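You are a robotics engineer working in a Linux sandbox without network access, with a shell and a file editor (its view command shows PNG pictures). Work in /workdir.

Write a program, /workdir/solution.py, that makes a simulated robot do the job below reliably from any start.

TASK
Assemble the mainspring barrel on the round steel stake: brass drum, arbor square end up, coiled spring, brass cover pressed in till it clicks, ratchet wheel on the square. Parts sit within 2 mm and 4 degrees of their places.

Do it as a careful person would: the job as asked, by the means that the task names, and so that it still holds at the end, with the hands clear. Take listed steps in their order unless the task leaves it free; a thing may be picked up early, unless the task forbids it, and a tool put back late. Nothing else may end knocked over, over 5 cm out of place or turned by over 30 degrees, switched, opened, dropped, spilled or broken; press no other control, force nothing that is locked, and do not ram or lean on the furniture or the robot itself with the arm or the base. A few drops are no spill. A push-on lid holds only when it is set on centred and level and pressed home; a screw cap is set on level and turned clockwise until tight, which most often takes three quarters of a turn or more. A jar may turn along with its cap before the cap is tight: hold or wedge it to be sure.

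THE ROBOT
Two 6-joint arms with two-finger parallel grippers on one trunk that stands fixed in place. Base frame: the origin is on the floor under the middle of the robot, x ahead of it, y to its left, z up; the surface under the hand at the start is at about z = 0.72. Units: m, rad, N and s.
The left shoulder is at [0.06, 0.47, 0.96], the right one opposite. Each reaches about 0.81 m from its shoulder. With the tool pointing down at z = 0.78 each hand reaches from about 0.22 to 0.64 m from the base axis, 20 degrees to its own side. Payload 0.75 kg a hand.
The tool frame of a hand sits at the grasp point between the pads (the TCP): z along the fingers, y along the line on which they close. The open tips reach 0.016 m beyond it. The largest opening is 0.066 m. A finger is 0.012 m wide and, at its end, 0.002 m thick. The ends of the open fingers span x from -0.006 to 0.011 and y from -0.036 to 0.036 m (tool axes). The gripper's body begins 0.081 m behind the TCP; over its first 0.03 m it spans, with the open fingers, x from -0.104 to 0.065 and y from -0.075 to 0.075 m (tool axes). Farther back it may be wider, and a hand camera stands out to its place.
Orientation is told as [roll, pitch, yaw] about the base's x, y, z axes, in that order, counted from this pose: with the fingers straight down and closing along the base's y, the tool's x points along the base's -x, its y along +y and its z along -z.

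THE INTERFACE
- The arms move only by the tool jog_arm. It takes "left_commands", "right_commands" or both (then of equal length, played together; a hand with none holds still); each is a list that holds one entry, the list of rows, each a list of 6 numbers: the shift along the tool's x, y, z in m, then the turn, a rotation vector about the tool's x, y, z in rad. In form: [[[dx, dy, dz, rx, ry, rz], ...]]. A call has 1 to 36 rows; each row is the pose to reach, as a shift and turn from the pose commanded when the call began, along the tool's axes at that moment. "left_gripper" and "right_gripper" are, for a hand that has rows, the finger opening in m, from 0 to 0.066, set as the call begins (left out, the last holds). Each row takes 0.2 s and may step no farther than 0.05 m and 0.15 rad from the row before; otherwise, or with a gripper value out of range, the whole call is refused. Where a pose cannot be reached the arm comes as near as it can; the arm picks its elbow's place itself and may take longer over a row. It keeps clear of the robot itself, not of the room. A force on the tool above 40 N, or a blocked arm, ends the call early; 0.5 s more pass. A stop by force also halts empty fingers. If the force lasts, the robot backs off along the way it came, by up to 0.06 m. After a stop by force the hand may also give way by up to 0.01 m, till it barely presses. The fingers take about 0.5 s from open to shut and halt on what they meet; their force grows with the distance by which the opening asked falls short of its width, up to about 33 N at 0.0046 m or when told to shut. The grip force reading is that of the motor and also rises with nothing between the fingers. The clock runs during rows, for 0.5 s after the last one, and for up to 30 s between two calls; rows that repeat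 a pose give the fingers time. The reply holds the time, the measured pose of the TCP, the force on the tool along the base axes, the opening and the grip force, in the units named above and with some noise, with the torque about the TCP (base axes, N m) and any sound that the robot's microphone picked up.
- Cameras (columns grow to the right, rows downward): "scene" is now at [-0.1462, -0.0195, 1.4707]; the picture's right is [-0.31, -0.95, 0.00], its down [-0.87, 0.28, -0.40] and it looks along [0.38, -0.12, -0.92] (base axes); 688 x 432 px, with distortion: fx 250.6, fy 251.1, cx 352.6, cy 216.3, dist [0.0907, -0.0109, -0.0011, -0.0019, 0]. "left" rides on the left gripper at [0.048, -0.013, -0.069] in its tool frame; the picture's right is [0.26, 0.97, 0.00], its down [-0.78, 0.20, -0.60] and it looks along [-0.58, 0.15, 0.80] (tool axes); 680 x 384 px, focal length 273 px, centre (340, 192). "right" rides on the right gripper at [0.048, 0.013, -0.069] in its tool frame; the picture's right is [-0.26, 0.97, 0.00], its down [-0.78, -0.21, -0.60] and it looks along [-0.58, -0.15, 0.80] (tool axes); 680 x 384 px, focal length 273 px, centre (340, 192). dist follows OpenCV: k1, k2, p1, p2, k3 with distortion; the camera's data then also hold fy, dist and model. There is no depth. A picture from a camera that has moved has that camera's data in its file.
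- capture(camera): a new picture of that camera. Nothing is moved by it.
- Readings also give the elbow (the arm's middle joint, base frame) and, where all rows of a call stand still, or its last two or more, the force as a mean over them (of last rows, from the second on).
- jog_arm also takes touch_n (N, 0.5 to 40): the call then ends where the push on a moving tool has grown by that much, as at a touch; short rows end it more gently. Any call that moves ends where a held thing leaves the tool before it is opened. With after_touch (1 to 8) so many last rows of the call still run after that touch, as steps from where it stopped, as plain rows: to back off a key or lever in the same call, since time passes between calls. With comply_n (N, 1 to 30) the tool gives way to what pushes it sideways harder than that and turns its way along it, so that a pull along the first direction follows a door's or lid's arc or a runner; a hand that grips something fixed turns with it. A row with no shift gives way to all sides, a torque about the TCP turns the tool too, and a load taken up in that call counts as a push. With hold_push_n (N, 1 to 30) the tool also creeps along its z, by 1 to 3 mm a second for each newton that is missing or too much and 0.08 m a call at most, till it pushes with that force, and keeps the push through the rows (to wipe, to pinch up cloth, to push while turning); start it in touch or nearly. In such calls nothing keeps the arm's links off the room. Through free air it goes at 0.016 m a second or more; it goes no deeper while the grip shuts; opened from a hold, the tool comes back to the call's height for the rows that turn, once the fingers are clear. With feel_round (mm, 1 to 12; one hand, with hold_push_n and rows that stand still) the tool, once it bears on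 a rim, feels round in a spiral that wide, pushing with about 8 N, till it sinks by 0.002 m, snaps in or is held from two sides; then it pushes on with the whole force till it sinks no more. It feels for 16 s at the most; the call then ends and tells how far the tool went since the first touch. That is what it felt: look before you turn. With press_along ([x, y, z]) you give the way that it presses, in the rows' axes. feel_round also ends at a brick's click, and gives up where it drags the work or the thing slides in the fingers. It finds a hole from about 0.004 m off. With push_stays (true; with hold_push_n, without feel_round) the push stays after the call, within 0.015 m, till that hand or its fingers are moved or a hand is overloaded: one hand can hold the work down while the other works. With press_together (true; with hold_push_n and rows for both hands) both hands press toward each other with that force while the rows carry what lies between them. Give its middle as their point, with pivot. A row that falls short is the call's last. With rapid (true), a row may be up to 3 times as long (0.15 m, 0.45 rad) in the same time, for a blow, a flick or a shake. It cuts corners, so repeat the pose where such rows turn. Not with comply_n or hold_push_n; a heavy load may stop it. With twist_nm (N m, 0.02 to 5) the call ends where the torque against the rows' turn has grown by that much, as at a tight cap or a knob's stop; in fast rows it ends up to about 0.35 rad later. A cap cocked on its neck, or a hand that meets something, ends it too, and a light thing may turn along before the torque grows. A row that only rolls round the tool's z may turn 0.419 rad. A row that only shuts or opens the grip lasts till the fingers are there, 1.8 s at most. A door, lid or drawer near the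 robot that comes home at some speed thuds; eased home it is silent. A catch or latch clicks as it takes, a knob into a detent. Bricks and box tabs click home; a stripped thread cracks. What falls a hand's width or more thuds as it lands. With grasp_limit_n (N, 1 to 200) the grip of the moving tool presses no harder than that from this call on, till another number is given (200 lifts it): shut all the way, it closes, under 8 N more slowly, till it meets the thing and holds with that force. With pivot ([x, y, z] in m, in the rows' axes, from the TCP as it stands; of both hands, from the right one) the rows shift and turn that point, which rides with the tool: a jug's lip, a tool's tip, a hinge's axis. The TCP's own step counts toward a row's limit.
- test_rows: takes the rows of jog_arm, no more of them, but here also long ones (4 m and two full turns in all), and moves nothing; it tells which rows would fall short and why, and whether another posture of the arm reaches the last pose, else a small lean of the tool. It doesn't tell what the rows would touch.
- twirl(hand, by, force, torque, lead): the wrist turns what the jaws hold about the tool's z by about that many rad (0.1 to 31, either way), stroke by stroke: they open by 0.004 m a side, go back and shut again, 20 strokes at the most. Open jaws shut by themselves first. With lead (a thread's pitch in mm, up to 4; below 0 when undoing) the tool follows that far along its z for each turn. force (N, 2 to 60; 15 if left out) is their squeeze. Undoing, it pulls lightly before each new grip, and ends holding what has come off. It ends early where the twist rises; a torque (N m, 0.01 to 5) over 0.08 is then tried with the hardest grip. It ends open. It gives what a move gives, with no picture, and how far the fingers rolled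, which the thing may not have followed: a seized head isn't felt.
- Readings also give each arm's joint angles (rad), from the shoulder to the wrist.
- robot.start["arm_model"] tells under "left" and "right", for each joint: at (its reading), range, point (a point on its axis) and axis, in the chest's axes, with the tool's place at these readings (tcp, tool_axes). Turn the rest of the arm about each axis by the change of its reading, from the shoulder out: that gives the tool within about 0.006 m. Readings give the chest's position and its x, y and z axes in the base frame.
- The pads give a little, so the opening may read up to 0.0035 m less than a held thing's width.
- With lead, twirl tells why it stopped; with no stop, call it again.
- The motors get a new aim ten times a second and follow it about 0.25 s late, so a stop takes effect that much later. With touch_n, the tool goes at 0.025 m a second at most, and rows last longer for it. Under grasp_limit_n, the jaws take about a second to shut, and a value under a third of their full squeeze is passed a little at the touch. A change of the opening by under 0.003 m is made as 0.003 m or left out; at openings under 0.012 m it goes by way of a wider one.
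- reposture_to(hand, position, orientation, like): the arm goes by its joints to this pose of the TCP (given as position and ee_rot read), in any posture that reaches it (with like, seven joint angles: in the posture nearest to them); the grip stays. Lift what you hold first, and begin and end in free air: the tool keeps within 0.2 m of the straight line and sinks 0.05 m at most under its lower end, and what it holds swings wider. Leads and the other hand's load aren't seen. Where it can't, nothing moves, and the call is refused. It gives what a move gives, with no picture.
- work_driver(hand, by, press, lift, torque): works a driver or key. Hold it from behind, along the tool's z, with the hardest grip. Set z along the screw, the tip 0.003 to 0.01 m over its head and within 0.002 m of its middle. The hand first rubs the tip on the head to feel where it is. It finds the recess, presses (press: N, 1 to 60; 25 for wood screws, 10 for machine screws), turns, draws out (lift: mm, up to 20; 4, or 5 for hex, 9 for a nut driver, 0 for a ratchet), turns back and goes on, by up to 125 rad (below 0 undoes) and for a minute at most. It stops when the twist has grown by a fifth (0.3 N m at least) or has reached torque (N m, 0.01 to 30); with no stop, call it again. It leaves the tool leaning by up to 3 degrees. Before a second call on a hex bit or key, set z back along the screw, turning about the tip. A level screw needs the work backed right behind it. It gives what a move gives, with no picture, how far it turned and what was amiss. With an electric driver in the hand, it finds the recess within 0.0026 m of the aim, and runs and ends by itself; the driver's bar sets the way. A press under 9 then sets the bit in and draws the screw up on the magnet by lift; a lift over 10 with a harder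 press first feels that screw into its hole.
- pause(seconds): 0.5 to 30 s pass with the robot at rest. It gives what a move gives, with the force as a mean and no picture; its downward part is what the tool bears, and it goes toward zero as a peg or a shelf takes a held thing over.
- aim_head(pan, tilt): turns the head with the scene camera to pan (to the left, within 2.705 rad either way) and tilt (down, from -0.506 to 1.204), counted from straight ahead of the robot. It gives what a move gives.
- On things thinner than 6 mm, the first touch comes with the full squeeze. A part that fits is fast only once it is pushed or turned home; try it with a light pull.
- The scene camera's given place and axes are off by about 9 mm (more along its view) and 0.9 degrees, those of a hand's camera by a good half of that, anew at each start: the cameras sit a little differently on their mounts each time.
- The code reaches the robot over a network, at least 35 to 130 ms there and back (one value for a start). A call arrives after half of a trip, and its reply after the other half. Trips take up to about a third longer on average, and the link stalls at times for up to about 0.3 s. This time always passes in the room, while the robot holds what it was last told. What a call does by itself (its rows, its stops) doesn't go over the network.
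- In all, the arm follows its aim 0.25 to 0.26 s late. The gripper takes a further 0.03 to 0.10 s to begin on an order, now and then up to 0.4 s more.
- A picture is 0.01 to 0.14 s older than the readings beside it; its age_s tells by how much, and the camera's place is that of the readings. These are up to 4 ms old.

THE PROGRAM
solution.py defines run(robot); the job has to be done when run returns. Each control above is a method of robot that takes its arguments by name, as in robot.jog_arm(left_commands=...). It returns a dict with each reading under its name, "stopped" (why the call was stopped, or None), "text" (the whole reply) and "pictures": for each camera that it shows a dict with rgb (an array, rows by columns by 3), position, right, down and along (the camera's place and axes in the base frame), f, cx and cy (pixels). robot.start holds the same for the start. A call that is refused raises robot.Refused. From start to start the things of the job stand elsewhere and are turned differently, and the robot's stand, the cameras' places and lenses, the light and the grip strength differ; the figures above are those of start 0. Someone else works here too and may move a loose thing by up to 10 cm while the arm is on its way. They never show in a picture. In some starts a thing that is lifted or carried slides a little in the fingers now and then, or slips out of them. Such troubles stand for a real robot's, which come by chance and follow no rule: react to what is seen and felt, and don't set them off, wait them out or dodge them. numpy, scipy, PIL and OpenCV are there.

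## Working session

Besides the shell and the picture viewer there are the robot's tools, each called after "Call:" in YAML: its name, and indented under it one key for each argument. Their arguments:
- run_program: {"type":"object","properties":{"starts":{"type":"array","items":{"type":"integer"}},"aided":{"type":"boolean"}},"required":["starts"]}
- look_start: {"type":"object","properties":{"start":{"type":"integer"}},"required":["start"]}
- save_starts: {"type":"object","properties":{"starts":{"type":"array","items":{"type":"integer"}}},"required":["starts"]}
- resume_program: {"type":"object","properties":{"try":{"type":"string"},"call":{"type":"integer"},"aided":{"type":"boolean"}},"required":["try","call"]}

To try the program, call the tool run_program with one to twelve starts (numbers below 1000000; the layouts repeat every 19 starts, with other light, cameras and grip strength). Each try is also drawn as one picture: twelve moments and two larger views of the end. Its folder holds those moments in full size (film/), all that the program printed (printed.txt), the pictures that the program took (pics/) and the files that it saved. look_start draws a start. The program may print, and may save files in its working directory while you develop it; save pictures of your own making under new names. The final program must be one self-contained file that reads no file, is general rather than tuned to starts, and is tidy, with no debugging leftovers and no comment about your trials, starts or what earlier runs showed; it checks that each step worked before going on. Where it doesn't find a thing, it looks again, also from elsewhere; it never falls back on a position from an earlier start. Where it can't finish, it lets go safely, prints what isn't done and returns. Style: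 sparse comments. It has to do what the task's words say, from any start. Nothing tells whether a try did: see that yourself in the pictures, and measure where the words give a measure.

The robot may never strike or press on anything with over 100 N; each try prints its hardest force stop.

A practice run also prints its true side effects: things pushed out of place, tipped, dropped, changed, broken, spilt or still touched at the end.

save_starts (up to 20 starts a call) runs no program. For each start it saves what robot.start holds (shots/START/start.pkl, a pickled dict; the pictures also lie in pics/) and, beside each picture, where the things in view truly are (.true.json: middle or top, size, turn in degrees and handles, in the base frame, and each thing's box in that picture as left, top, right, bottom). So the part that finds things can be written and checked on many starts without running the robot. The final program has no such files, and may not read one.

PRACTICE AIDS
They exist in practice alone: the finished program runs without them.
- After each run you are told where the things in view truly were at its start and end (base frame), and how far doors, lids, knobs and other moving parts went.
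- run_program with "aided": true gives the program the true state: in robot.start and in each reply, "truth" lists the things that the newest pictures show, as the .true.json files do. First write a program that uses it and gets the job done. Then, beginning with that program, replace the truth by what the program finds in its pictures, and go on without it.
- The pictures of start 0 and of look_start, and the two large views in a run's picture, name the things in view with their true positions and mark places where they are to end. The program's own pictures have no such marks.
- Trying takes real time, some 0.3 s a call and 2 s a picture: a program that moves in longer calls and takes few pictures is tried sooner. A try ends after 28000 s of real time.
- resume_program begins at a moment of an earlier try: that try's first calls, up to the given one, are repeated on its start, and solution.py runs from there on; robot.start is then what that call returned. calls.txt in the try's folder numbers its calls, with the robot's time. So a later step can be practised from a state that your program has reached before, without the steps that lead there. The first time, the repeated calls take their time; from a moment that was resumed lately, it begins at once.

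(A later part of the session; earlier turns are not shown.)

Call:
run_program:
  starts: [85,79,88,89,90,91,92,93,94,95,96,97]
  aided: true

```text
start 85: the program ran to its end; ended at 437 s after 298 calls; force stops 0; side effects: none; picture: runs/027_start85/film.png
truly, at the start (base frame, m): toothed barrel drum middle [0.388, 0.16, 0.731], turned 172.0 degrees; barrel arbor middle [0.408, 0.286, 0.758], turned -106.0 degrees; coiled mainspring middle [0.307, 0.25, 0.727], turned -140.0 degrees; ratchet wheel middle [0.463, 0.139, 0.726], turned -51.0 degrees; barrel cover middle [0.399, -0.122, 0.725], turned -32.0 degrees; round steel stake middle [0.42, 0.05, 0.735], turned -90.0 degrees; arbor block middle [0.408, 0.286, 0.731], turned -106.0 degrees; socket switch middle [0.578, 0.034, 0.751], turned to -12.0 degrees (shut -12.0, open 12.0); steel parts tray middle [0.56, 0.275, 0.729], turned 92.0 degrees; solder reel middle [0.545, 0.155, 0.732], turned 90.0 degrees; lighter button middle [0.687, -0.112, 0.725], slid to -0.0 (shut 0.0, open 0.004)
truly, at the end (base frame, m): toothed barrel drum middle [0.42, 0.049, 0.757], turned 94.0 degrees; barrel arbor middle [0.42, 0.049, 0.766], turned -155.0 degrees; ratchet wheel middle [0.421, 0.049, 0.783], turned 115.0 degrees; barrel cover middle [0.42, 0.049, 0.772], turned -166.0 degrees; tub lid middle [0.538, -0.675, 0.756], turned 90.0 degrees; black screw tub middle [0.538, -0.675, 0.739], turned 90.0 degrees; arbor block middle [0.409, 0.285, 0.731], turned -106.0 degrees; steel parts tray middle [0.56, 0.275, 0.729], turned 92.0 degrees
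truly, parts that move: socket switch turns from -12 (shut) to 12 (open) degrees: -12 at the start, -12 to -12 on the way, -12 at the end; lighter button slides from 0 (shut) to 4 (open) mm: -0 at the start, -0 to -0 on the way, -0 at the end
trouble: the drum was not found
trouble: the ratchet was not found
The barrel is assembled.

start 79: the program ran to its end; ended at 569 s after 366 calls; force stops 0; side effects: none; picture: runs/027_start79/film.png
truly, at the start (base frame, m): toothed barrel drum middle [0.292, 0.165, 0.731], turned 74.0 degrees; barrel arbor middle [0.341, 0.284, 0.758], turned -65.0 degrees; coiled mainspring middle [0.337, -0.02, 0.727], turned 67.0 degrees; ratchet wheel middle [0.455, -0.07, 0.726], turned 89.0 degrees; barrel cover middle [0.461, -0.194, 0.725], turned 161.0 degrees; arbor block middle [0.341, 0.284, 0.731], turned -65.0 degrees; round steel stake middle [0.42, 0.1, 0.735], turned -90.0 degrees; solder reel middle [0.545, 0.205, 0.732], turned 90.0 degrees; socket switch middle [0.578, 0.084, 0.751], turned to -12.0 degrees (shut -12.0, open 12.0); steel parts tray middle [0.56, 0.325, 0.729], turned 92.0 degrees
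truly, at the end (base frame, m): toothed barrel drum middle [0.427, 0.09, 0.757], turned 45.0 degrees; barrel arbor middle [0.427, 0.091, 0.766], turned -104.0 degrees; coiled mainspring middle [0.427, 0.091, 0.757], turned 91.0 degrees; ratchet wheel middle [0.455, -0.07, 0.726], turned 89.0 degrees; barrel cover middle [0.353, 0.067, 0.725], turned -116.0 degrees; tub lid middle [0.538, -0.625, 0.756], turned 90.0 degrees; black screw tub middle [0.538, -0.625, 0.739], turned 90.0 degrees; arbor block middle [0.34, 0.284, 0.731], turned -65.0 degrees; steel parts tray middle [0.56, 0.325, 0.729], turned 92.0 degrees; solder reel middle [0.545, 0.205, 0.732], turned 90.0 degrees; stacked circuit board middle [0.721, -0.68, 0.746], turned 90.0 degrees
truly, parts that move: socket switch turns from -12 (shut) to 12 (open) degrees: -12 at the start, -12 to -12 on the way, -12 at the end; lighter button slides from 0 (shut) to 4 (open) mm: -0 at the start, -0 to -0 on the way, -0 at the end
trouble: the left arm stopped short: stopped in row 8 (left hand): the held thi
trouble: the cover was not found
trouble: the cover was not found
trouble: the cover was not found
trouble: the cover was not found
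trouble: the cover was not found
trouble: the cover was not found
trouble: the cover was not found
Not done: cover, ratchet, because the cover was not found.

start 88: the program ran to its end; ended at 470 s after 306 calls; force stops 0; side effects: none; picture: runs/027_start88/film.png
truly, at the start (base frame, m): toothed barrel drum middle [0.353, 0.185, 0.731], turned 99.0 degrees; barrel arbor middle [0.459, 0.233, 0.758], turned -112.0 degrees; coiled mainspring middle [0.34, -0.21, 0.727], turned -140.0 degrees; ratchet wheel middle [0.377, -0.052, 0.726], turned -147.0 degrees; barrel cover middle [0.523, -0.121, 0.725], turned -101.0 degrees; round steel stake middle [0.47, 0.05, 0.735], turned -90.0 degrees; arbor block middle [0.459, 0.233, 0.731], turned -112.0 degrees; solder reel middle [0.595, 0.155, 0.732], turned 90.0 degrees; socket switch middle [0.628, 0.035, 0.751], turned to -12.0 degrees (shut -12.0, open 12.0); steel parts tray middle [0.61, 0.275, 0.729], turned 92.0 degrees
truly, at the end (base frame, m): toothed barrel drum middle [0.471, 0.05, 0.757], turned 55.0 degrees; barrel arbor middle [0.471, 0.05, 0.766], turned -149.0 degrees; ratchet wheel middle [0.471, 0.05, 0.783], turned 126.0 degrees; barrel cover middle [0.471, 0.05, 0.772], turned -144.0 degrees; tub lid middle [0.588, -0.675, 0.756], turned 90.0 degrees; black screw tub middle [0.588, -0.675, 0.739], turned 90.0 degrees; arbor block middle [0.458, 0.234, 0.731], turned -112.0 degrees; steel parts tray middle [0.61, 0.275, 0.729], turned 92.0 degrees
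truly, parts that move: socket switch turns from -12 (shut) to 12 (open) degrees: -12 at the start, -12 to -12 on the way, -12 at the end; meter dial turns from 0 (shut) to -100 (open) degrees: -0 at the start, -0 to -0 on the way, -0 at the end; lighter button slides from 0 (shut) to 4 (open) mm: -0 at the start, -0 to -0 on the way, -0 at the end
The barrel is assembled.

start 89: the program ran to its end; ended at 511 s after 346 calls; force stops 0; side effects: none; picture: runs/027_start89/film.png
truly, at the start (base frame, m): toothed barrel drum middle [0.315, 0.05, 0.731], turned -21.0 degrees; barrel arbor middle [0.351, 0.237, 0.758], turned -69.0 degrees; coiled mainspring middle [0.427, 0.146, 0.727], turned 159.0 degrees; ratchet wheel middle [0.362, -0.138, 0.726], turned -29.0 degrees; barrel cover middle [0.467, -0.107, 0.725], turned -50.0 degrees; round steel stake middle [0.42, 0.05, 0.735], turned -90.0 degrees; arbor block middle [0.351, 0.237, 0.731], turned -69.0 degrees; socket switch middle [0.578, 0.035, 0.751], turned to -12.0 degrees (shut -12.0, open 12.0); solder reel middle [0.545, 0.155, 0.732], turned 90.0 degrees; steel parts tray middle [0.56, 0.275, 0.729], turned 92.0 degrees; lighter button middle [0.687, -0.112, 0.725], slid to -0.0 (shut 0.0, open 0.004)
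truly, at the end (base frame, m): toothed barrel drum middle [0.42, 0.05, 0.757], turned -36.0 degrees; barrel arbor middle [0.421, 0.05, 0.766], turned -99.0 degrees; ratchet wheel middle [0.421, 0.049, 0.783], turned -9.0 degrees; barrel cover middle [0.42, 0.05, 0.772], turned 67.0 degrees; tub lid middle [0.538, -0.675, 0.756], turned 90.0 degrees; black screw tub middle [0.538, -0.675, 0.739], turned 90.0 degrees; arbor block middle [0.351, 0.235, 0.731], turned -69.0 degrees; steel parts tray middle [0.56, 0.275, 0.729], turned 92.0 degrees
truly, parts that move: socket switch turns from -12 (shut) to 12 (open) degrees: -12 at the start, -12 to -12 on the way, -12 at the end; lighter button slides from 0 (shut) to 4 (open) mm: -0 at the start, -0 to -0 on the way, -0 at the end; meter dial turns from 0 (shut) to -100 (open) degrees: -0 at the start, -0 to -0 on the way, -0 at the end
The barrel is assembled.

start 90: the program ran to its end; ended at 582 s after 376 calls; force stops 0; side effects: none; picture: runs/027_start90/film.png
truly, at the start (base frame, m): toothed barrel drum middle [0.422, 0.16, 0.731], turned -137.0 degrees; barrel arbor middle [0.46, 0.276, 0.758], turned -86.0 degrees; coiled mainspring middle [0.525, 0.171, 0.727], turned 34.0 degrees; ratchet wheel middle [0.48, -0.036, 0.726], turned 87.0 degrees; barrel cover middle [0.421, -0.181, 0.725], turned -55.0 degrees; arbor block middle [0.46, 0.276, 0.731], turned -86.0 degrees; round steel stake middle [0.52, 0.05, 0.735], turned -90.0 degrees; solder reel middle [0.645, 0.155, 0.732], turned 90.0 degrees; steel parts tray middle [0.66, 0.275, 0.729], turned 92.0 degrees; socket switch middle [0.678, 0.034, 0.751], turned to -12.0 degrees (shut -12.0, open 12.0)
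truly, at the end (base frame, m): toothed barrel drum middle [0.521, 0.049, 0.757], turned -170.0 degrees; ratchet wheel middle [0.452, -0.074, 0.725], turned -167.0 degrees; barrel cover middle [0.521, 0.049, 0.772], turned 53.0 degrees; tub lid middle [0.638, -0.675, 0.756], turned 90.0 degrees; arbor block middle [0.462, 0.275, 0.731], turned -86.0 degrees; black screw tub middle [0.638, -0.675, 0.739], turned 90.0 degrees
truly, parts that move: socket switch turns from -12 (shut) to 12 (open) degrees: -12 at the start, -12 to -12 on the way, -12 at the end
trouble: the left arm stopped short: stopped in row 9 (left hand): the held thi
trouble: the ratchet was not found
trouble: the fingers did not get to the ratchet
trouble: the ratchet was not found
trouble: the ratchet was not found
trouble: the ratchet was not found
trouble: the ratchet was not found
trouble: the ratchet was not found
Not done: ratchet, because the ratchet was not found.

start 91: the program ran to its end; ended at 347 s after 242 calls; force stops 0; side effects: none; picture: runs/027_start91/film.png
truly, at the start (base frame, m): toothed barrel drum middle [0.366, 0.196, 0.731], turned -54.0 degrees; barrel arbor middle [0.415, 0.303, 0.758], turned -100.0 degrees; coiled mainspring middle [0.403, -0.098, 0.727], turned 24.0 degrees; ratchet wheel middle [0.39, 0.111, 0.726], turned -80.0 degrees; barrel cover middle [0.497, 0.189, 0.725], turned 116.0 degrees; round steel stake middle [0.47, 0.05, 0.735], turned -90.0 degrees; arbor block middle [0.415, 0.303, 0.731], turned -100.0 degrees; socket switch middle [0.628, 0.035, 0.751], turned to -12.0 degrees (shut -12.0, open 12.0); solder reel middle [0.595, 0.155, 0.732], turned 90.0 degrees; steel parts tray middle [0.61, 0.275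, 0.729], turned 92.0 degrees
truly, at the end (base frame, m): toothed barrel drum middle [0.47, 0.049, 0.757], turned -98.0 degrees; barrel arbor middle [0.47, 0.049, 0.766], turned -150.0 degrees; ratchet wheel middle [0.471, 0.049, 0.783], turned -150.0 degrees; barrel cover middle [0.47, 0.049, 0.772], turned -95.0 degrees; tub lid middle [0.588, -0.675, 0.756], turned 90.0 degrees; arbor block middle [0.415, 0.304, 0.731], turned -100.0 degrees; black screw tub middle [0.588, -0.675, 0.739], turned 90.0 degrees; steel parts tray middle [0.61, 0.275, 0.729], turned 92.0 degrees
truly, parts that move: socket switch turns from -12 (shut) to 12 (open) degrees: -12 at the start, -12 to -12 on the way, -12 at the end
The barrel is assembled.

start 92: the program ran to its end; ended at 384 s after 262 calls; force stops 0; side effects: none; picture: runs/027_start92/film.png
truly, at the start (base frame, m): toothed barrel drum middle [0.447, 0.207, 0.731], turned -78.0 degrees; barrel arbor middle [0.345, 0.265, 0.758], turned -108.0 degrees; coiled mainspring middle [0.283, 0.043, 0.727], turned 12.0 degrees; ratchet wheel middle [0.384, -0.061, 0.726], turned -52.0 degrees; barrel cover middle [0.329, 0.142, 0.725], turned 80.0 degrees; arbor block middle [0.345, 0.265, 0.731], turned -108.0 degrees; steel parts tray middle [0.56, 0.325, 0.729], turned 92.0 degrees; solder reel middle [0.545, 0.205, 0.732], turned 90.0 degrees; round steel stake middle [0.42, 0.1, 0.735], turned -90.0 degrees; socket switch middle [0.578, 0.084, 0.751], turned to -12.0 degrees (shut -12.0, open 12.0); soldering iron rest middle [0.67, 0.23, 0.736], turned 90.0 degrees
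truly, at the end (base frame, m): toothed barrel drum middle [0.42, 0.099, 0.757], turned 41.0 degrees; barrel arbor middle [0.42, 0.099, 0.766], turned -85.0 degrees; ratchet wheel middle [0.421, 0.099, 0.783], turned 5.0 degrees; barrel cover middle [0.42, 0.099, 0.772], turned 85.0 degrees; tub lid middle [0.538, -0.625, 0.756], turned 90.0 degrees; black screw tub middle [0.538, -0.625, 0.739], turned 90.0 degrees; steel parts tray middle [0.56, 0.325, 0.729], turned 92.0 degrees; arbor block middle [0.346, 0.265, 0.731], turned -108.0 degrees; stacked circuit board middle [0.721, -0.68, 0.746], turned 90.0 degrees; solder reel middle [0.545, 0.205, 0.732], turned 90.0 degrees
truly, parts that move: socket switch turns from -12 (shut) to 12 (open) degrees: -12 at the start, -12 to -12 on the way, -12 at the end
trouble: the left arm stopped short: stopped in row 6 (left hand): the held thi
trouble: the left arm stopped short: stopped in row 5 (left hand): the held thi
The barrel is assembled.

start 93: the program ran to its end; ended at 486 s after 327 calls; force stops 0; side effects: none; picture: runs/027_start93/film.png
truly, at the start (base frame, m): toothed barrel drum middle [0.423, 0.205, 0.731], turned 18.0 degrees; barrel arbor middle [0.408, 0.296, 0.758], turned -89.0 degrees; coiled mainspring middle [0.412, -0.024, 0.727], turned 17.0 degrees; ratchet wheel middle [0.543, -0.096, 0.726], turned 55.0 degrees; barrel cover middle [0.303, 0.15, 0.725], turned 29.0 degrees; arbor block middle [0.408, 0.296, 0.731], turned -89.0 degrees; round steel stake middle [0.47, 0.1, 0.735], turned -90.0 degrees; solder reel middle [0.595, 0.205, 0.732], turned 90.0 degrees; socket switch middle [0.628, 0.085, 0.751], turned to -12.0 degrees (shut -12.0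, open 12.0); steel parts tray middle [0.61, 0.325, 0.729], turned 92.0 degrees
truly, at the end (base frame, m): toothed barrel drum middle [0.47, 0.099, 0.757], turned -71.0 degrees; barrel arbor middle [0.471, 0.099, 0.766], turned -119.0 degrees; ratchet wheel middle [0.471, 0.099, 0.783], turned -29.0 degrees; barrel cover middle [0.47, 0.099, 0.772], turned 14.0 degrees; tub lid middle [0.588, -0.625, 0.756], turned 90.0 degrees; black screw tub middle [0.588, -0.625, 0.739], turned 90.0 degrees; arbor block middle [0.408, 0.296, 0.731], turned -89.0 degrees; steel parts tray middle [0.61, 0.325, 0.729], turned 92.0 degrees
truly, parts that move: socket switch turns from -12 (shut) to 12 (open) degrees: -12 at the start, -12 to -12 on the way, -12 at the end; lighter button slides from 0 (shut) to 4 (open) mm: -0 at the start, -0 to -0 on the way, -0 at the end; meter dial turns from 0 (shut) to -100 (open) degrees: -0 at the start, -0 to -0 on the way, -0 at the end
trouble: the drum was not found
trouble: the drum has slid to the very tips of the fingers
trouble: the right arm stopped short: out of reach
The barrel is assembled.

start 94: the program ran to its end; ended at 477 s after 317 calls; force stops 0; side effects: none; picture: runs/027_start94/film.png
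truly, at the start (base frame, m): toothed barrel drum middle [0.407, 0.121, 0.731], turned 157.0 degrees; barrel arbor middle [0.401, 0.258, 0.758], turned -110.0 degrees; coiled mainspring middle [0.531, -0.096, 0.727], turned 10.0 degrees; ratchet wheel middle [0.536, 0.194, 0.726], turned 108.0 degrees; barrel cover middle [0.428, -0.092, 0.725], turned -124.0 degrees; arbor block middle [0.401, 0.258, 0.731], turned -110.0 degrees; round steel stake middle [0.52, 0.1, 0.735], turned -90.0 degrees; solder reel middle [0.645, 0.205, 0.732], turned 90.0 degrees; socket switch middle [0.678, 0.084, 0.751], turned to -12.0 degrees (shut -12.0, open 12.0); steel parts tray middle [0.66, 0.325, 0.729], turned 92.0 degrees
truly, at the end (base frame, m): toothed barrel drum middle [0.521, 0.1, 0.757], turned 127.0 degrees; barrel arbor middle [0.521, 0.1, 0.766], turned -154.0 degrees; ratchet wheel middle [0.522, 0.1, 0.783], turned 117.0 degrees; barrel cover middle [0.521, 0.1, 0.772], turned -79.0 degrees; tub lid middle [0.638, -0.625, 0.756], turned 90.0 degrees; black screw tub middle [0.638, -0.625, 0.739], turned 90.0 degrees; arbor block middle [0.402, 0.257, 0.731], turned -110.0 degrees; steel parts tray middle [0.66, 0.325, 0.729], turned 92.0 degrees
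truly, parts that move: socket switch turns from -12 (shut) to 12 (open) degrees: -12 at the start, -12 to -12 on the way, -12 at the end
The barrel is assembled.

start 95: the program ran to its end; ended at 446 s after 305 calls; force stops 0; side effects: none; picture: runs/027_start95/film.png
truly, at the start (base frame, m): toothed barrel drum middle [0.315, 0.176, 0.731], turned 76.0 degrees; barrel arbor middle [0.405, 0.201, 0.758], turned -85.0 degrees; coiled mainspring middle [0.44, 0.11, 0.727], turned 66.0 degrees; ratchet wheel middle [0.32, -0.096, 0.726], turned 10.0 degrees; barrel cover middle [0.33, -0.326, 0.725], turned 128.0 degrees; arbor block middle [0.405, 0.201, 0.731], turned -85.0 degrees; round steel stake middle [0.42, 0.0, 0.735], turned -90.0 degrees; solder reel middle [0.545, 0.105, 0.732], turned 90.0 degrees; steel parts tray middle [0.56, 0.225, 0.729], turned 92.0 degrees; socket switch middle [0.578, -0.015, 0.751], turned to -12.0 degrees (shut -12.0, open 12.0); soldering iron rest middle [0.67, 0.13, 0.736], turned 90.0 degrees; lighter button middle [0.687, -0.162, 0.725], slid to -0.0 (shut 0.0, open 0.004)
truly, at the end (base frame, m): toothed barrel drum middle [0.42, 0.001, 0.757], turned 1.0 degrees; barrel arbor middle [0.42, 0.001, 0.766], turned -115.0 degrees; ratchet wheel middle [0.42, 0.001, 0.783], turned 65.0 degrees; barrel cover middle [0.42, 0.001, 0.772], turned -65.0 degrees; tub lid middle [0.538, -0.725, 0.756], turned 90.0 degrees; black screw tub middle [0.538, -0.725, 0.739], turned 90.0 degrees; arbor block middle [0.406, 0.199, 0.731], turned -85.0 degrees; steel parts tray middle [0.56, 0.225, 0.729], turned 92.0 degrees
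truly, parts that move: socket switch turns from -12 (shut) to 12 (open) degrees: -12 at the start, -12 to -12 on the way, -12 at the end; lighter button slides from 0 (shut) to 4 (open) mm: -0 at the start, -0 to -0 on the way, -0 at the end
trouble: the drum was not found
The barrel is assembled.

start 96: the program ran to its end; ended at 234 s after 135 calls; force stops 0; side effects: none; picture: runs/027_start96/film.png
truly, at the start (base frame, m): toothed barrel drum middle [0.397, 0.131, 0.731], turned 168.0 degrees; barrel arbor middle [0.456, 0.241, 0.758], turned -87.0 degrees; coiled mainspring middle [0.334, -0.146, 0.727], turned -38.0 degrees; ratchet wheel middle [0.33, -0.043, 0.726], turned -90.0 degrees; barrel cover middle [0.494, -0.094, 0.725], turned 62.0 degrees; arbor block middle [0.456, 0.241, 0.731], turned -87.0 degrees; round steel stake middle [0.42, 0.0, 0.735], turned -90.0 degrees; solder reel middle [0.545, 0.105, 0.732], turned 90.0 degrees; steel parts tray middle [0.56, 0.225, 0.729], turned 92.0 degrees; socket switch middle [0.578, -0.016, 0.751], turned to -12.0 degrees (shut -12.0, open 12.0); soldering iron rest middle [0.67, 0.13, 0.736], turned 90.0 degrees
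truly, at the end (base frame, m): toothed barrel drum middle [0.421, -0.001, 0.757], turned 131.0 degrees; barrel arbor middle [0.427, 0.122, 0.727], turned -80.0 degrees; coiled mainspring middle [0.334, -0.146, 0.727], turned -38.0 degrees; ratchet wheel middle [0.33, -0.043, 0.726], turned -90.0 degrees; barrel cover middle [0.494, -0.094, 0.725], turned 62.0 degrees; tub lid middle [0.538, -0.725, 0.756], turned 90.0 degrees; black screw tub middle [0.538, -0.725, 0.739], turned 90.0 degrees; arbor block middle [0.456, 0.241, 0.731], turned -87.0 degrees; steel parts tray middle [0.56, 0.225, 0.729], turned 92.0 degrees
truly, parts that move: socket switch turns from -12 (shut) to 12 (open) degrees: -12 at the start, -12 to -12 on the way, -12 at the end
trouble: the drum was not found
trouble: the arbor does not sit well in the fingers
trouble: the arbor does not sit well in the fingers
trouble: the arbor does not sit well in the fingers
trouble: the arbor does not sit well in the fingers
trouble: the arbor does not sit well in the fingers
trouble: the arbor does not sit well in the fingers
trouble: the arbor does not sit well in the fingers
trouble: the arbor does not sit well in the fingers
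Not done: arbor, spring, cover, ratchet, because the arbor does not sit well in the fingers.

start 97: the program ran to its end; ended at 677 s after 426 calls; force stops 0; side effects: none; picture: runs/027_start97/film.png
truly, at the start (base frame, m): toothed barrel drum middle [0.417, 0.325, 0.731], turned 115.0 degrees; barrel arbor middle [0.598, 0.337, 0.758], turned -66.0 degrees; coiled mainspring middle [0.432, -0.082, 0.727], turned 81.0 degrees; ratchet wheel middle [0.451, 0.052, 0.726], turned 59.0 degrees; barrel cover middle [0.526, -0.146, 0.725], turned 64.0 degrees; round steel stake middle [0.57, 0.1, 0.735], turned -90.0 degrees; arbor block middle [0.598, 0.337, 0.731], turned -66.0 degrees; solder reel middle [0.695, 0.205, 0.732], turned 90.0 degrees; steel parts tray middle [0.71, 0.325, 0.729], turned 92.0 degrees; socket switch middle [0.728, 0.084, 0.751], turned to -12.0 degrees (shut -12.0, open 12.0)
truly, at the end (base frame, m): toothed barrel drum middle [0.571, 0.1, 0.757], turned 42.0 degrees; barrel arbor middle [0.571, 0.1, 0.766], turned -100.0 degrees; ratchet wheel middle [0.571, 0.1, 0.783], turned -10.0 degrees; barrel cover middle [0.571, 0.1, 0.772], turned 26.0 degrees; arbor block middle [0.596, 0.338, 0.731], turned -66.0 degrees; tub lid middle [0.688, -0.625, 0.756], turned 90.0 degrees; black screw tub middle [0.688, -0.625, 0.739], turned 90.0 degrees
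truly, parts that move: socket switch turns from -12 (shut) to 12 (open) degrees: -12 at the start, -12 to -12 on the way, -12 at the end
trouble: the spring was not found
trouble: the left arm stopped short: stopped in row 5 (left hand): the held thi
trouble: the left arm stopped short: stopped in row 8 (left hand): the held thi
trouble: the left arm stopped short: stopped in row 7 (left hand): the held thi
The barrel is assembled.
```

```bash
cd /workdir && cat lg.sh; ./lg.sh 027_start79 "===== cover" 170 | grep -v -e "  sink" -e "  trim" | head -70
```

```text
#!/bin/bash
# lg.sh run [from-pattern] : condensed log
grep -v "  trim \[\|  sink" /workdir/runs/$1/log.txt | sed -n "/${2:-.}/,\$p" | grep -v "^ *File\|^    \|Traceback\|^$" | cut -c1-${3:-170}
146 ===== cover
148 yaw right 1.31 cost 0.14 [0.7 1.0 1.0 -0.2 1.5 -0.5]
150 refind cover 1.90 d [13.3 8.5 -1.8] sag [0.9 -2.3 0.5] at [462.0 -182.1 718.2]
151 yaw right 1.31 cost -0.74 [0.7 1.1 0.8 -0.3 1.6 -0.5]
153 refind cover 2.03 d [0.6 -6.2 -1.7] sag [0.2 -1.4 0.1] at [462.6 -188.3 716.6]
155 refind cover 1.88 d [-0.6 -1.0 0.2] sag [0.2 1.0 0.1] at [462.0 -189.3 716.8]
163 grasp miss [0.9 -1.4 -0.1]
165 gripped 14.90 [1.1 -1.0 5.5] 31.30
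168 held cover 1.59 [-0.4 -0.8 5.5] tilt [-26.2 -0.9] spin -75.37 w 14.90
168 spot [300.0 100.0 720.0]
171 yaw right 5.11 cost 0.22 [1.0 1.1 1.0 0.5 0.9 2.0]
184 opened -0.10
189 yaw left 4.71 cost 0.14 [1.1 0.9 1.2 -0.2 1.4 -0.4]
191 refind cover 2.02 d [5.4 0.8 4.3] sag [0.8 0.0 0.9] at [306.7 103.4 722.2]
192 yaw left 4.71 cost -0.98 [1.1 0.9 1.2 -0.2 1.4 -0.4]
194 refind cover 2.24 d [-2.9 -2.6 -0.9] sag [0.1 -1.1 0.5] at [303.8 100.8 721.3]
196 refind cover 2.15 d [-0.3 -0.3 0.3] sag [-0.2 -1.5 0.4] at [303.5 100.5 721.6]
203 grasp miss [1.4 1.9 -0.1]
205 gripped 13.90 [-1.7 0.6 5.8] 31.70
208 held cover 1.86 [-0.7 -0.9 5.5] tilt [-25.4 -0.1] spin -54.10 w 13.90
209 yaw left 4.32 cost -0.95 [1.0 1.0 1.0 -0.4 1.5 -0.9]
210 TOLD ['stopped in row 8 (left hand): the held thing left the tool; the commanded pose is now the measured one']
210 TROUBLE Trouble('the left arm stopped short: stopped in row 8 (left hand): the held thing left the tool; the commanded pose is now the measured one')
211 opened 0.60
213 yaw left 3.67 cost 24.99 [1.1 0.9 1.4 -0.6 1.0 -1.2]
215 refind cover 1.69 d [31.8 16.1 17.1] sag [0.8 -7.5 0.9] at [418.6 96.6 738.7]
216 yaw left 4.06 cost 41.74 [1.0 1.0 1.0 -0.5 1.4 -1.0]
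218 refind cover 1.79 d [-3.6 4.6 14.6] sag [-5.2 -4.0 -2.1] at [414.9 101.1 753.3]
219 yaw left 3.53 cost 30.85 [1.0 0.7 1.6 -0.7 0.8 -1.2]
221 refind cover 1.65 d [-4.6 1.4 -0.4] sag [-5.4 -9.7 -2.6] at [410.3 102.5 752.8]
222 yaw left 3.14 cost 29.29 [1.0 0.6 1.8 -1.1 0.5 -1.1]
224 refind cover 1.65 d [6.5 3.3 -2.4] sag [-5.6 -6.6 -2.9] at [416.8 105.8 750.4]
226 refind cover 1.21 d [2.7 -8.0 -1.5] sag [-6.0 -6.3 -3.1] at [419.6 97.8 749.0]
228 refind cover 0.89 d [0.0 0.0 0.0] sag [-6.0 -6.3 -3.1] at [419.6 97.8 749.0]
228 TROUBLE Lost('the cover was not found')
233 survey cover [338.9 76.6 720.0] 0.48 (array([341.,  75., 725.]), 180, -116.0)
234 yaw left 4.45 cost 0.17 [1.1 1.0 1.1 -0.3 1.4 -0.6]
236 refind cover 1.46 d [12.3 3.1 9.2] sag [3.2 2.3 2.1] at [351.2 79.7 729.2]
237 yaw left 4.06 cost 0.93 [1.1 0.9 1.2 -0.4 1.3 -1.0]
239 refind cover 1.44 d [-13.5 1.8 -1.9] sag [-4.9 -0.3 -2.1] at [337.7 81.5 727.3]
240 yaw left 4.06 cost -0.44 [1.1 0.8 1.4 -0.5 1.1 -0.8]
242 refind cover 1.14 d [4.1 -4.4 -0.6] sag [-5.5 0.4 -2.4] at [341.8 77.1 726.7]
244 refind cover 1.03 d [0.1 -0.9 1.1] sag [-5.2 0.7 -2.3] at [341.9 76.2 727.7]
249 grasp miss [0.3 1.6 2.4]
251 gripped 0.00 [3.2 1.0 7.9] 25.20
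252 opened 0.60
252 TROUBLE Lost('the cover was not found')
257 survey cover [342.9 72.7 720.0] 0.50 (array([345.,  72., 726.]), 177, -114.0)
258 yaw left 3.80 cost 0.20 [1.1 0.9 1.4 -0.5 1.1 -1.0]
260 refind cover 1.37 d [-27.3 5.9 12.6] sag [-13.9 -14.5 -7.3] at [315.6 78.6 732.6]
265 yaw left 4.06 cost 0.60 [1.3 0.9 1.4 -0.8 1.2 -0.4]
267 refind cover 0.78 d [0.0 0.0 0.0] sag [-13.9 -14.5 -7.3] at [315.6 78.6 732.6]
267 refind cover 0.92 d [0.0 0.0 0.0] sag [-13.9 -14.5 -7.3] at [315.6 78.6 732.6]
267 TROUBLE Lost('the cover was not found')
270 survey cover [350.9 72.7 720.0] 0.25 (array([345.,  72., 726.]), 177, -114.0)
271 yaw left 3.27 cost 0.61 [1.1 0.8 1.6 -0.7 0.7 -1.3]
273 refind cover 1.44 d [-8.8 7.7 6.8] sag [-5.1 -4.0 -2.8] at [342.1 80.5 726.8]
276 yaw left 4.97 cost 1.05 [1.0 1.1 0.8 -0.2 1.7 -0.2]
278 refind cover 1.43 d [17.9 1.0 1.8] sag [6.8 1.9 3.7] at [360.0 81.4 728.6]
279 yaw left 3.27 cost 0.50 [1.1 0.8 1.5 -0.6 0.9 -1.6]
281 refind cover 1.39 d [-20.0 0.3 -2.2] sag [-6.1 -5.0 -3.3] at [340.0 81.8 726.4]
283 yaw left 4.97 cost 0.96 [1.1 1.2 0.8 -0.2 1.7 -0.2]
285 refind cover 1.44 d [21.9 0.3 3.1] sag [8.0 1.9 4.3] at [361.9 82.1 729.5]
287 refind cover 1.07 d [-8.7 -5.8 -4.9] sag [8.2 2.5 4.4] at [353.3 76.3 724.6]
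289 refind cover 1.02 d [-3.8 -2.3 1.6] sag [8.0 3.5 4.4] at [349.5 74.0 726.2]
298 grasp miss [-0.9 0.5 3.3]
300 refind cover 1.04 d [0.1 -0.2 0.9] sag [7.7 4.3 4.3] at [349.6 73.8 727.1]
305 grasp miss [3.2 1.4 2.3]
307 refind cover 1.00 d [0.0 0.0 0.0] sag [7.7 4.3 4.3] at [349.6 73.8 727.1]
307 TROUBLE Lost('the cover was not found')
```

```bash
cd /workdir && ./lg.sh 027_start90 "===== ratchet" 170 | grep -v -e "  sink" -e "  trim" | head -70; echo; ./lg.sh 027_start96 "===== arbor" 170 | grep -v -e "  sink" -e "  trim" | head -50
```

```text
226 ===== ratchet
227 yaw left 2.62 cost 0.95 [1.0 1.1 1.0 -0.4 0.6 -2.4]
229 refind ratchet 2.24 d [7.8 2.7 -3.3] sag [0.4 -0.1 -3.5] at [479.2 -37.1 716.7]
230 yaw left 2.62 cost 0.45 [1.0 1.1 1.0 -0.4 0.6 -2.4]
232 refind ratchet 2.77 d [-0.6 0.4 3.5] sag [0.4 0.1 -3.5] at [478.7 -36.7 720.2]
234 refind ratchet 2.78 d [-0.1 -0.7 0.6] sag [0.5 -0.1 -3.5] at [478.6 -37.4 720.8]
239 grasp miss [-2.2 1.0 -0.4]
241 gripped 13.40 [4.1 -3.5 5.8] 32.60
243 TOLD ['stopped in row 9 (left hand): the held thing left the tool; the commanded pose is now the measured one']
243 TROUBLE Trouble('the left arm stopped short: stopped in row 9 (left hand): the held thing left the tool; the commanded pose is now the measured one')
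244 opened 0.50
246 yaw left 2.75 cost 1.35 [1.0 1.1 0.9 -0.5 0.7 -2.2]
248 refind ratchet 0.39 d [0.0 0.0 0.0] sag [0.5 -0.1 -3.5] at [479.3 -38.4 720.8]
248 refind ratchet 0.39 d [0.0 0.0 0.0] sag [0.5 -0.1 -3.5] at [479.3 -38.4 720.8]
248 TROUBLE Lost('the ratchet was not found')
252 survey ratchet [455.5 -73.7 720.0] 0.49 (array([460., -68., 725.]), 180, -156.0)
253 yaw right 2.49 cost 0.33 [0.9 1.1 1.0 -0.5 1.2 -1.4]
255 refind ratchet 1.74 d [1.8 5.0 -6.8] sag [1.8 3.0 0.7] at [457.3 -68.7 713.2]
256 yaw right 2.49 cost -0.88 [0.9 1.0 1.0 -0.5 1.1 -1.3]
258 refind ratchet 1.06 d [-0.6 6.4 0.8] sag [2.8 3.7 1.1] at [456.7 -62.4 714.0]
260 refind ratchet 1.52 d [0.9 0.9 3.2] sag [4.0 4.3 1.7] at [457.6 -61.5 717.3]
263 grasp miss [-0.4 -2.0 11.0]
265 refind ratchet 1.90 d [-0.4 1.3 4.8] sag [5.8 4.7 2.5] at [457.2 -60.2 722.0]
269 grasp miss [-0.0 -1.9 6.4]
271 refind ratchet 1.51 d [1.2 0.8 2.6] sag [8.3 4.6 3.6] at [458.5 -59.4 724.6]
278 grasp miss [2.2 -1.9 4.0]
278 TROUBLE Trouble('the fingers did not get to the ratchet')
281 yaw right 2.09 cost 1.17 [0.9 1.1 0.9 -0.4 1.2 -1.0]
283 refind ratchet 2.00 d [-5.4 -8.7 -12.4] sag [7.0 2.9 2.9] at [453.0 -68.1 712.2]
284 yaw right 2.09 cost 0.31 [1.0 1.1 0.9 -0.4 1.2 -0.9]
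286 refind ratchet 1.76 d [7.8 10.1 4.4] sag [7.3 3.1 3.0] at [460.8 -58.0 716.6]
288 refind ratchet 1.36 d [3.7 3.9 4.1] sag [7.4 3.2 3.1] at [464.5 -54.1 720.8]
297 grasp miss [2.9 0.3 -1.6]
299 refind ratchet 0.62 d [0.0 0.0 0.0] sag [7.4 3.2 3.1] at [464.5 -54.1 720.8]
299 TROUBLE Lost('the ratchet was not found')
304 survey ratchet [461.5 -73.6 720.0] 0.10 (array([462., -67., 725.]), 180, -161.0)
305 yaw right 5.24 cost 0.25 [0.6 1.0 1.1 0.5 1.0 1.4]
307 refind ratchet 1.98 d [3.2 8.4 -8.3] sag [-0.9 0.0 -0.4] at [464.7 -65.2 711.7]
308 yaw right 5.24 cost -0.97 [0.6 1.1 1.0 0.5 1.1 1.4]
310 refind ratchet 1.25 d [-2.7 -1.5 3.1] sag [0.1 1.1 0.0] at [462.0 -66.7 714.8]
312 refind ratchet 1.30 d [-0.8 0.3 1.5] sag [1.2 2.3 0.5] at [461.2 -66.4 716.3]
315 grasp miss [-1.1 2.0 9.4]
317 refind ratchet 1.80 d [-0.5 -1.0 4.5] sag [3.4 2.8 1.5] at [460.7 -67.4 720.7]
322 grasp miss [-0.4 2.1 4.9]
324 refind ratchet 1.71 d [-1.5 -1.5 4.9] sag [5.9 3.6 2.7] at [459.2 -68.9 725.6]
334 grasp miss [-1.4 1.2 -0.5]
336 gripped 31.40 [-0.1 4.5 5.3] 28.70
337 opened 0.00
337 TROUBLE Lost('the ratchet was not found')
342 survey ratchet [276.2 209.2 720.0] 0.03 (array([459., -69., 726.]), 175, -164.0)
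343 yaw left 0.39 cost 0.86 [0.6 0.6 2.0 0.5 0.9 0.7]
345 refind ratchet 0.27 d [0.0 0.0 0.0] sag [-0.6 -1.0 -4.0] at [276.2 209.2 720.0]
345 refind ratchet 0.27 d [0.0 0.0 0.0] sag [-0.6 -1.0 -4.0] at [276.2 209.2 720.0]
345 TROUBLE Lost('the ratchet was not found')
348 survey ratchet [375.8 498.0 720.0] 0.03 (array([459., -69., 726.]), 175, -164.0)
349 yaw left 5.89 cost 0.61 [0.0 0.7 1.8 -0.2 1.1 -0.2]
351 refind ratchet 0.33 d [0.0 0.0 0.0] sag [-0.7 -0.8 -4.0] at [375.8 498.0 720.0]
351 refind ratchet 0.33 d [0.0 0.0 0.0] sag [-0.7 -0.8 -4.0] at [375.8 498.0 720.0]
351 TROUBLE Lost('the ratchet was not found')
354 survey ratchet [455.5 -75.6 720.0] 0.09 (array([459., -69., 726.]), 175, -164.0)
355 yaw right 5.24 cost 0.26 [0.6 1.0 1.1 0.5 1.0 1.4]
357 refind ratchet 1.99 d [8.7 15.7 -8.6] sag [3.0 2.2 1.4] at [464.2 -59.9 711.4]
358 yaw right 5.24 cost -0.88 [0.6 1.1 0.9 0.4 1.2 1.5]
360 refind ratchet 1.88 d [-5.0 -8.0 7.2] sag [3.1 2.4 1.4] at [459.2 -67.9 718.6]
362 refind ratchet 0.59 d [0.0 0.0 0.0] sag [3.1 2.4 1.4] at [459.2 -67.9 718.6]
362 TROUBLE Lost('the ratchet was not found')
367 survey ratchet [447.5 -79.7 720.0] 0.10 (array([452., -74., 725.]), 180, -167.0)
368 yaw right 2.49 cost 0.24 [0.9 1.0 1.0 -0.5 1.2 -1.3]
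370 refind ratchet 1.92 d [-3.2 -4.1 -8.9] sag [8.1 4.1 3.5] at [444.3 -83.8 711.1]
371 yaw right 2.49 cost -0.98 [0.9 0.9 1.3 -0.5 0.8 -1.2]

 78 ===== arbor
 79 yaw left 3.80 cost 0.08 [0.7 0.7 1.7 -0.6 0.8 -1.3]
 81 refind arbor 1.68 d [3.9 7.4 1.2] sag [-0.2 -1.3 -2.0] at [455.9 238.7 731.2]
 82 yaw left 3.80 cost -0.99 [0.7 0.6 1.8 -0.7 0.8 -1.2]
 84 refind arbor 1.82 d [1.1 -0.2 -0.3] sag [0.3 -0.4 -1.8] at [457.0 238.5 730.9]
 86 refind arbor 1.87 d [-0.3 -0.4 -0.2] sag [0.1 -1.0 -1.9] at [456.7 238.0 730.7]
 90 grasp miss [0.2 0.4 0.8]
 92 gripped 12.20 [2.3 0.6 23.8] 32.80
 95 held arbor 0.58 [4.6 -2.2 28.1] tilt [-29.6 0.2] spin 154.92 w 4.40
 95 TROUBLE Trouble('the arbor does not sit well in the fingers')
 96 yaw left 3.01 cost -0.94 [1.1 0.9 1.2 -0.5 0.9 -1.9]
 98 held arbor 0.41 [0.9 1.4 25.3] tilt [-24.1 1.5] spin 126.46 w 4.40
 98 TROUBLE Trouble('the arbor does not sit well in the fingers')
 99 yaw left 3.01 cost 0.45 [1.1 0.9 1.1 -0.5 0.9 -1.9]
101 held arbor 0.44 [0.9 1.5 25.0] tilt [-24.2 1.4] spin 126.87 w 4.40
101 TROUBLE Trouble('the arbor does not sit well in the fingers')
102 yaw left 1.57 cost 0.48 [0.8 0.8 1.3 0.4 0.7 2.2]
105 held arbor 0.39 [-0.3 2.4 28.1] tilt [-26.3 -3.2] spin 129.68 w 4.40
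105 TROUBLE Trouble('the arbor does not sit well in the fingers')
106 yaw left 3.14 cost 0.29 [1.1 0.9 1.1 -0.5 0.9 -1.7]
109 held arbor 0.43 [0.2 0.9 30.3] tilt [-25.8 -0.3] spin 124.85 w 4.40
109 TROUBLE Trouble('the arbor does not sit well in the fingers')
110 yaw left 2.62 cost 0.80 [1.0 0.8 1.3 -0.4 0.7 -2.4]
112 held arbor 0.43 [0.9 1.5 24.3] tilt [-27.2 -1.3] spin 127.03 w 4.40
112 TROUBLE Trouble('the arbor does not sit well in the fingers')
113 yaw left 1.70 cost 0.76 [0.8 0.8 1.3 0.3 0.6 2.3]
116 held arbor 0.51 [-0.2 2.6 28.8] tilt [-23.3 0.4] spin 128.49 w 4.40
116 TROUBLE Trouble('the arbor does not sit well in the fingers')
117 yaw left 1.18 cost 0.30 [0.8 1.0 1.1 0.5 1.0 1.7]
119 held arbor 0.44 [2.0 -1.2 24.3] tilt [-24.4 -1.4] spin 165.02 w 4.40
119 TROUBLE Trouble('the arbor does not sit well in the fingers')
120 yaw left 2.62 cost 1.44 [1.0 0.8 1.4 -0.4 0.6 -2.3]
123 held arbor 0.42 [0.1 0.6 30.0] tilt [-26.1 -1.3] spin 130.12 w 4.40
123 spot [400.0 120.0 720.0]
124 yaw left 0.39 cost 0.31 [0.6 0.9 1.3 0.4 1.2 0.9]
132 opened 0.40
135 real 257.92
```

```bash
cd /workdir && cat slides.py outs.py; for r in 021 022 023 025 027; do python3 slides.py $r; done 2>&1 | cut -c1-150 | head -90
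```

```text
import sys,re,glob
for f in sorted(sum([glob.glob(f'runs/{p}*/log.txt') for p in sys.argv[1:]],[])):
    out=[]; z=None
    for l in open(f):
        w=l.split()
        if len(w)>2 and w[1]=='gripped' and '[' in l: z=float(re.search(r'([-0-9.]+)\]',l).group(1)); c=int(w[0])
        elif len(w)>2 and w[1]=='held':
            z2=float(re.search(r'([-0-9.]+)\]',l).group(1))
            if z and abs(z2-z)>1.4: out.append(f'{w[2]} +{int(w[0])-c} {z}->{z2}')
            z=z2
        elif 'TOLD' in l and 'left the tool' in l: out.append(f'OUT +{int(w[0])-c}')
    print(f.split('/')[1],out)
import sys,glob,pickle,numpy as np
for f in sorted(sum([glob.glob(f'runs/{p}*/rec.pkl') for p in sys.argv[1:]],[])):
    txt=open(f.replace('rec.pkl','log.txt')).read()
    if 'left the tool' not in txt: continue
    L=pickle.load(open(f,'rb'))['log']
    for i,(n,kw,r,t) in enumerate(L):
        if 'left the tool' in str(r.get('stopped')):
            side='left' if 'left hand' in r['stopped'] else 'right'
            j=max(k for k in range(i) if L[k][1].get(side+'_gripper')==0)
            g=L[j][2]
            print(f.split('/')[1],i+1,side,'w',g[side+'_gripper_width'],'dt',round(r['time_s']-g['time_s'],2),'d',(1000*(np.array(r[side+'_position'])-g[side+'_position'])).round(),r['stopped'][:18],'w now',r[side+'_gripper_width'],[l for l in r['text'].split('\n') if 'heard' in l])
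021_start38 ['spring +10 8.9->7.3']
021_start42 []
021_start44 ['spring +3 9.4->10.8', 'OUT +2', 'cover +3 5.9->10.0']
021_start46 ['arbor +6 23.6->36.2', 'arbor +9 36.2->24.9']
021_start47 []
021_start49 []
021_start50 []
021_start51 ['cover +3 7.7->5.7']
021_start52 []
021_start53 ['OUT +2', 'ratchet +3 5.3->8.3', 'OUT +5']
021_start55 ['drum +6 14.2->19.1']
021_start56 ['spring +8 10.6->8.5']
022_start57 []
022_start58 ['spring +3 10.1->13.0']
022_start59 ['cover +3 5.4->10.6', 'OUT +6', 'ratchet +3 5.7->8.3']
022_start60 []
022_start61 ['spring +3 10.7->13.4']
022_start62 ['cover +8 5.5->7.1']
022_start63 []
022_start64 ['spring +3 8.9->7.2', 'spring +10 7.2->5.5']
022_start65 []
022_start66 []
022_start67 ['spring +3 10.2->12.8']
022_start68 []
023_start66 []
023_start69 ['drum +6 11.2->16.5']
023_start70 ['spring +10 10.3->7.8']
023_start71 ['spring +8 10.6->9.1']
023_start72 []
023_start73 ['spring +3 8.7->10.1', 'OUT +2']
023_start74 []
023_start75 ['arbor +6 24.4->27.1', 'arbor +9 27.1->28.6', 'spring +3 10.6->12.0', 'spring +8 9.6->8.2', 'spring +11 8.2->9.8', 'OUT +2', 'OUT +6']
025_start69 ['OUT +6', 'spring +3 10.7->12.2']
025_start70 ['spring +10 10.8->7.9']
025_start74 ['ratchet +3 4.6->6.4']
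025_start76 []
025_start77 []
025_start78 []
025_start79 ['cover +18 5.6->8.8', 'cover +12 6.1->7.7', 'cover +23 7.7->11.2', 'OUT +25']
025_start80 []
025_start81 []
025_start82 []
025_start83 []
025_start84 []
027_start79 ['OUT +5']
027_start85 ['arbor +3 24.5->26.2', 'spring +8 11.4->9.9']
027_start88 ['spring +3 10.4->11.8']
027_start89 []
027_start90 ['OUT +2']
027_start91 []
027_start92 ['OUT +2', 'drum +6 11.7->14.6', 'OUT +2']
027_start93 ['drum +6 11.8->16.9', 'drum +9 16.9->20.4']
027_start94 []
027_start95 ['spring +7 10.3->13.0']
027_start96 ['arbor +3 23.8->28.1', 'arbor +6 28.1->25.3', 'arbor +13 25.0->28.1', 'arbor +17 28.1->30.3', 'arbor +20 30.3->24.3', 'arbor +24 24.3->28
027_start97 ['arbor +3 23.9->30.1', 'arbor +6 30.1->33.1', 'arbor +9 33.1->35.0', 'spring +3 9.9->11.5', 'OUT +2', 'OUT +5', 'OUT +2']
```

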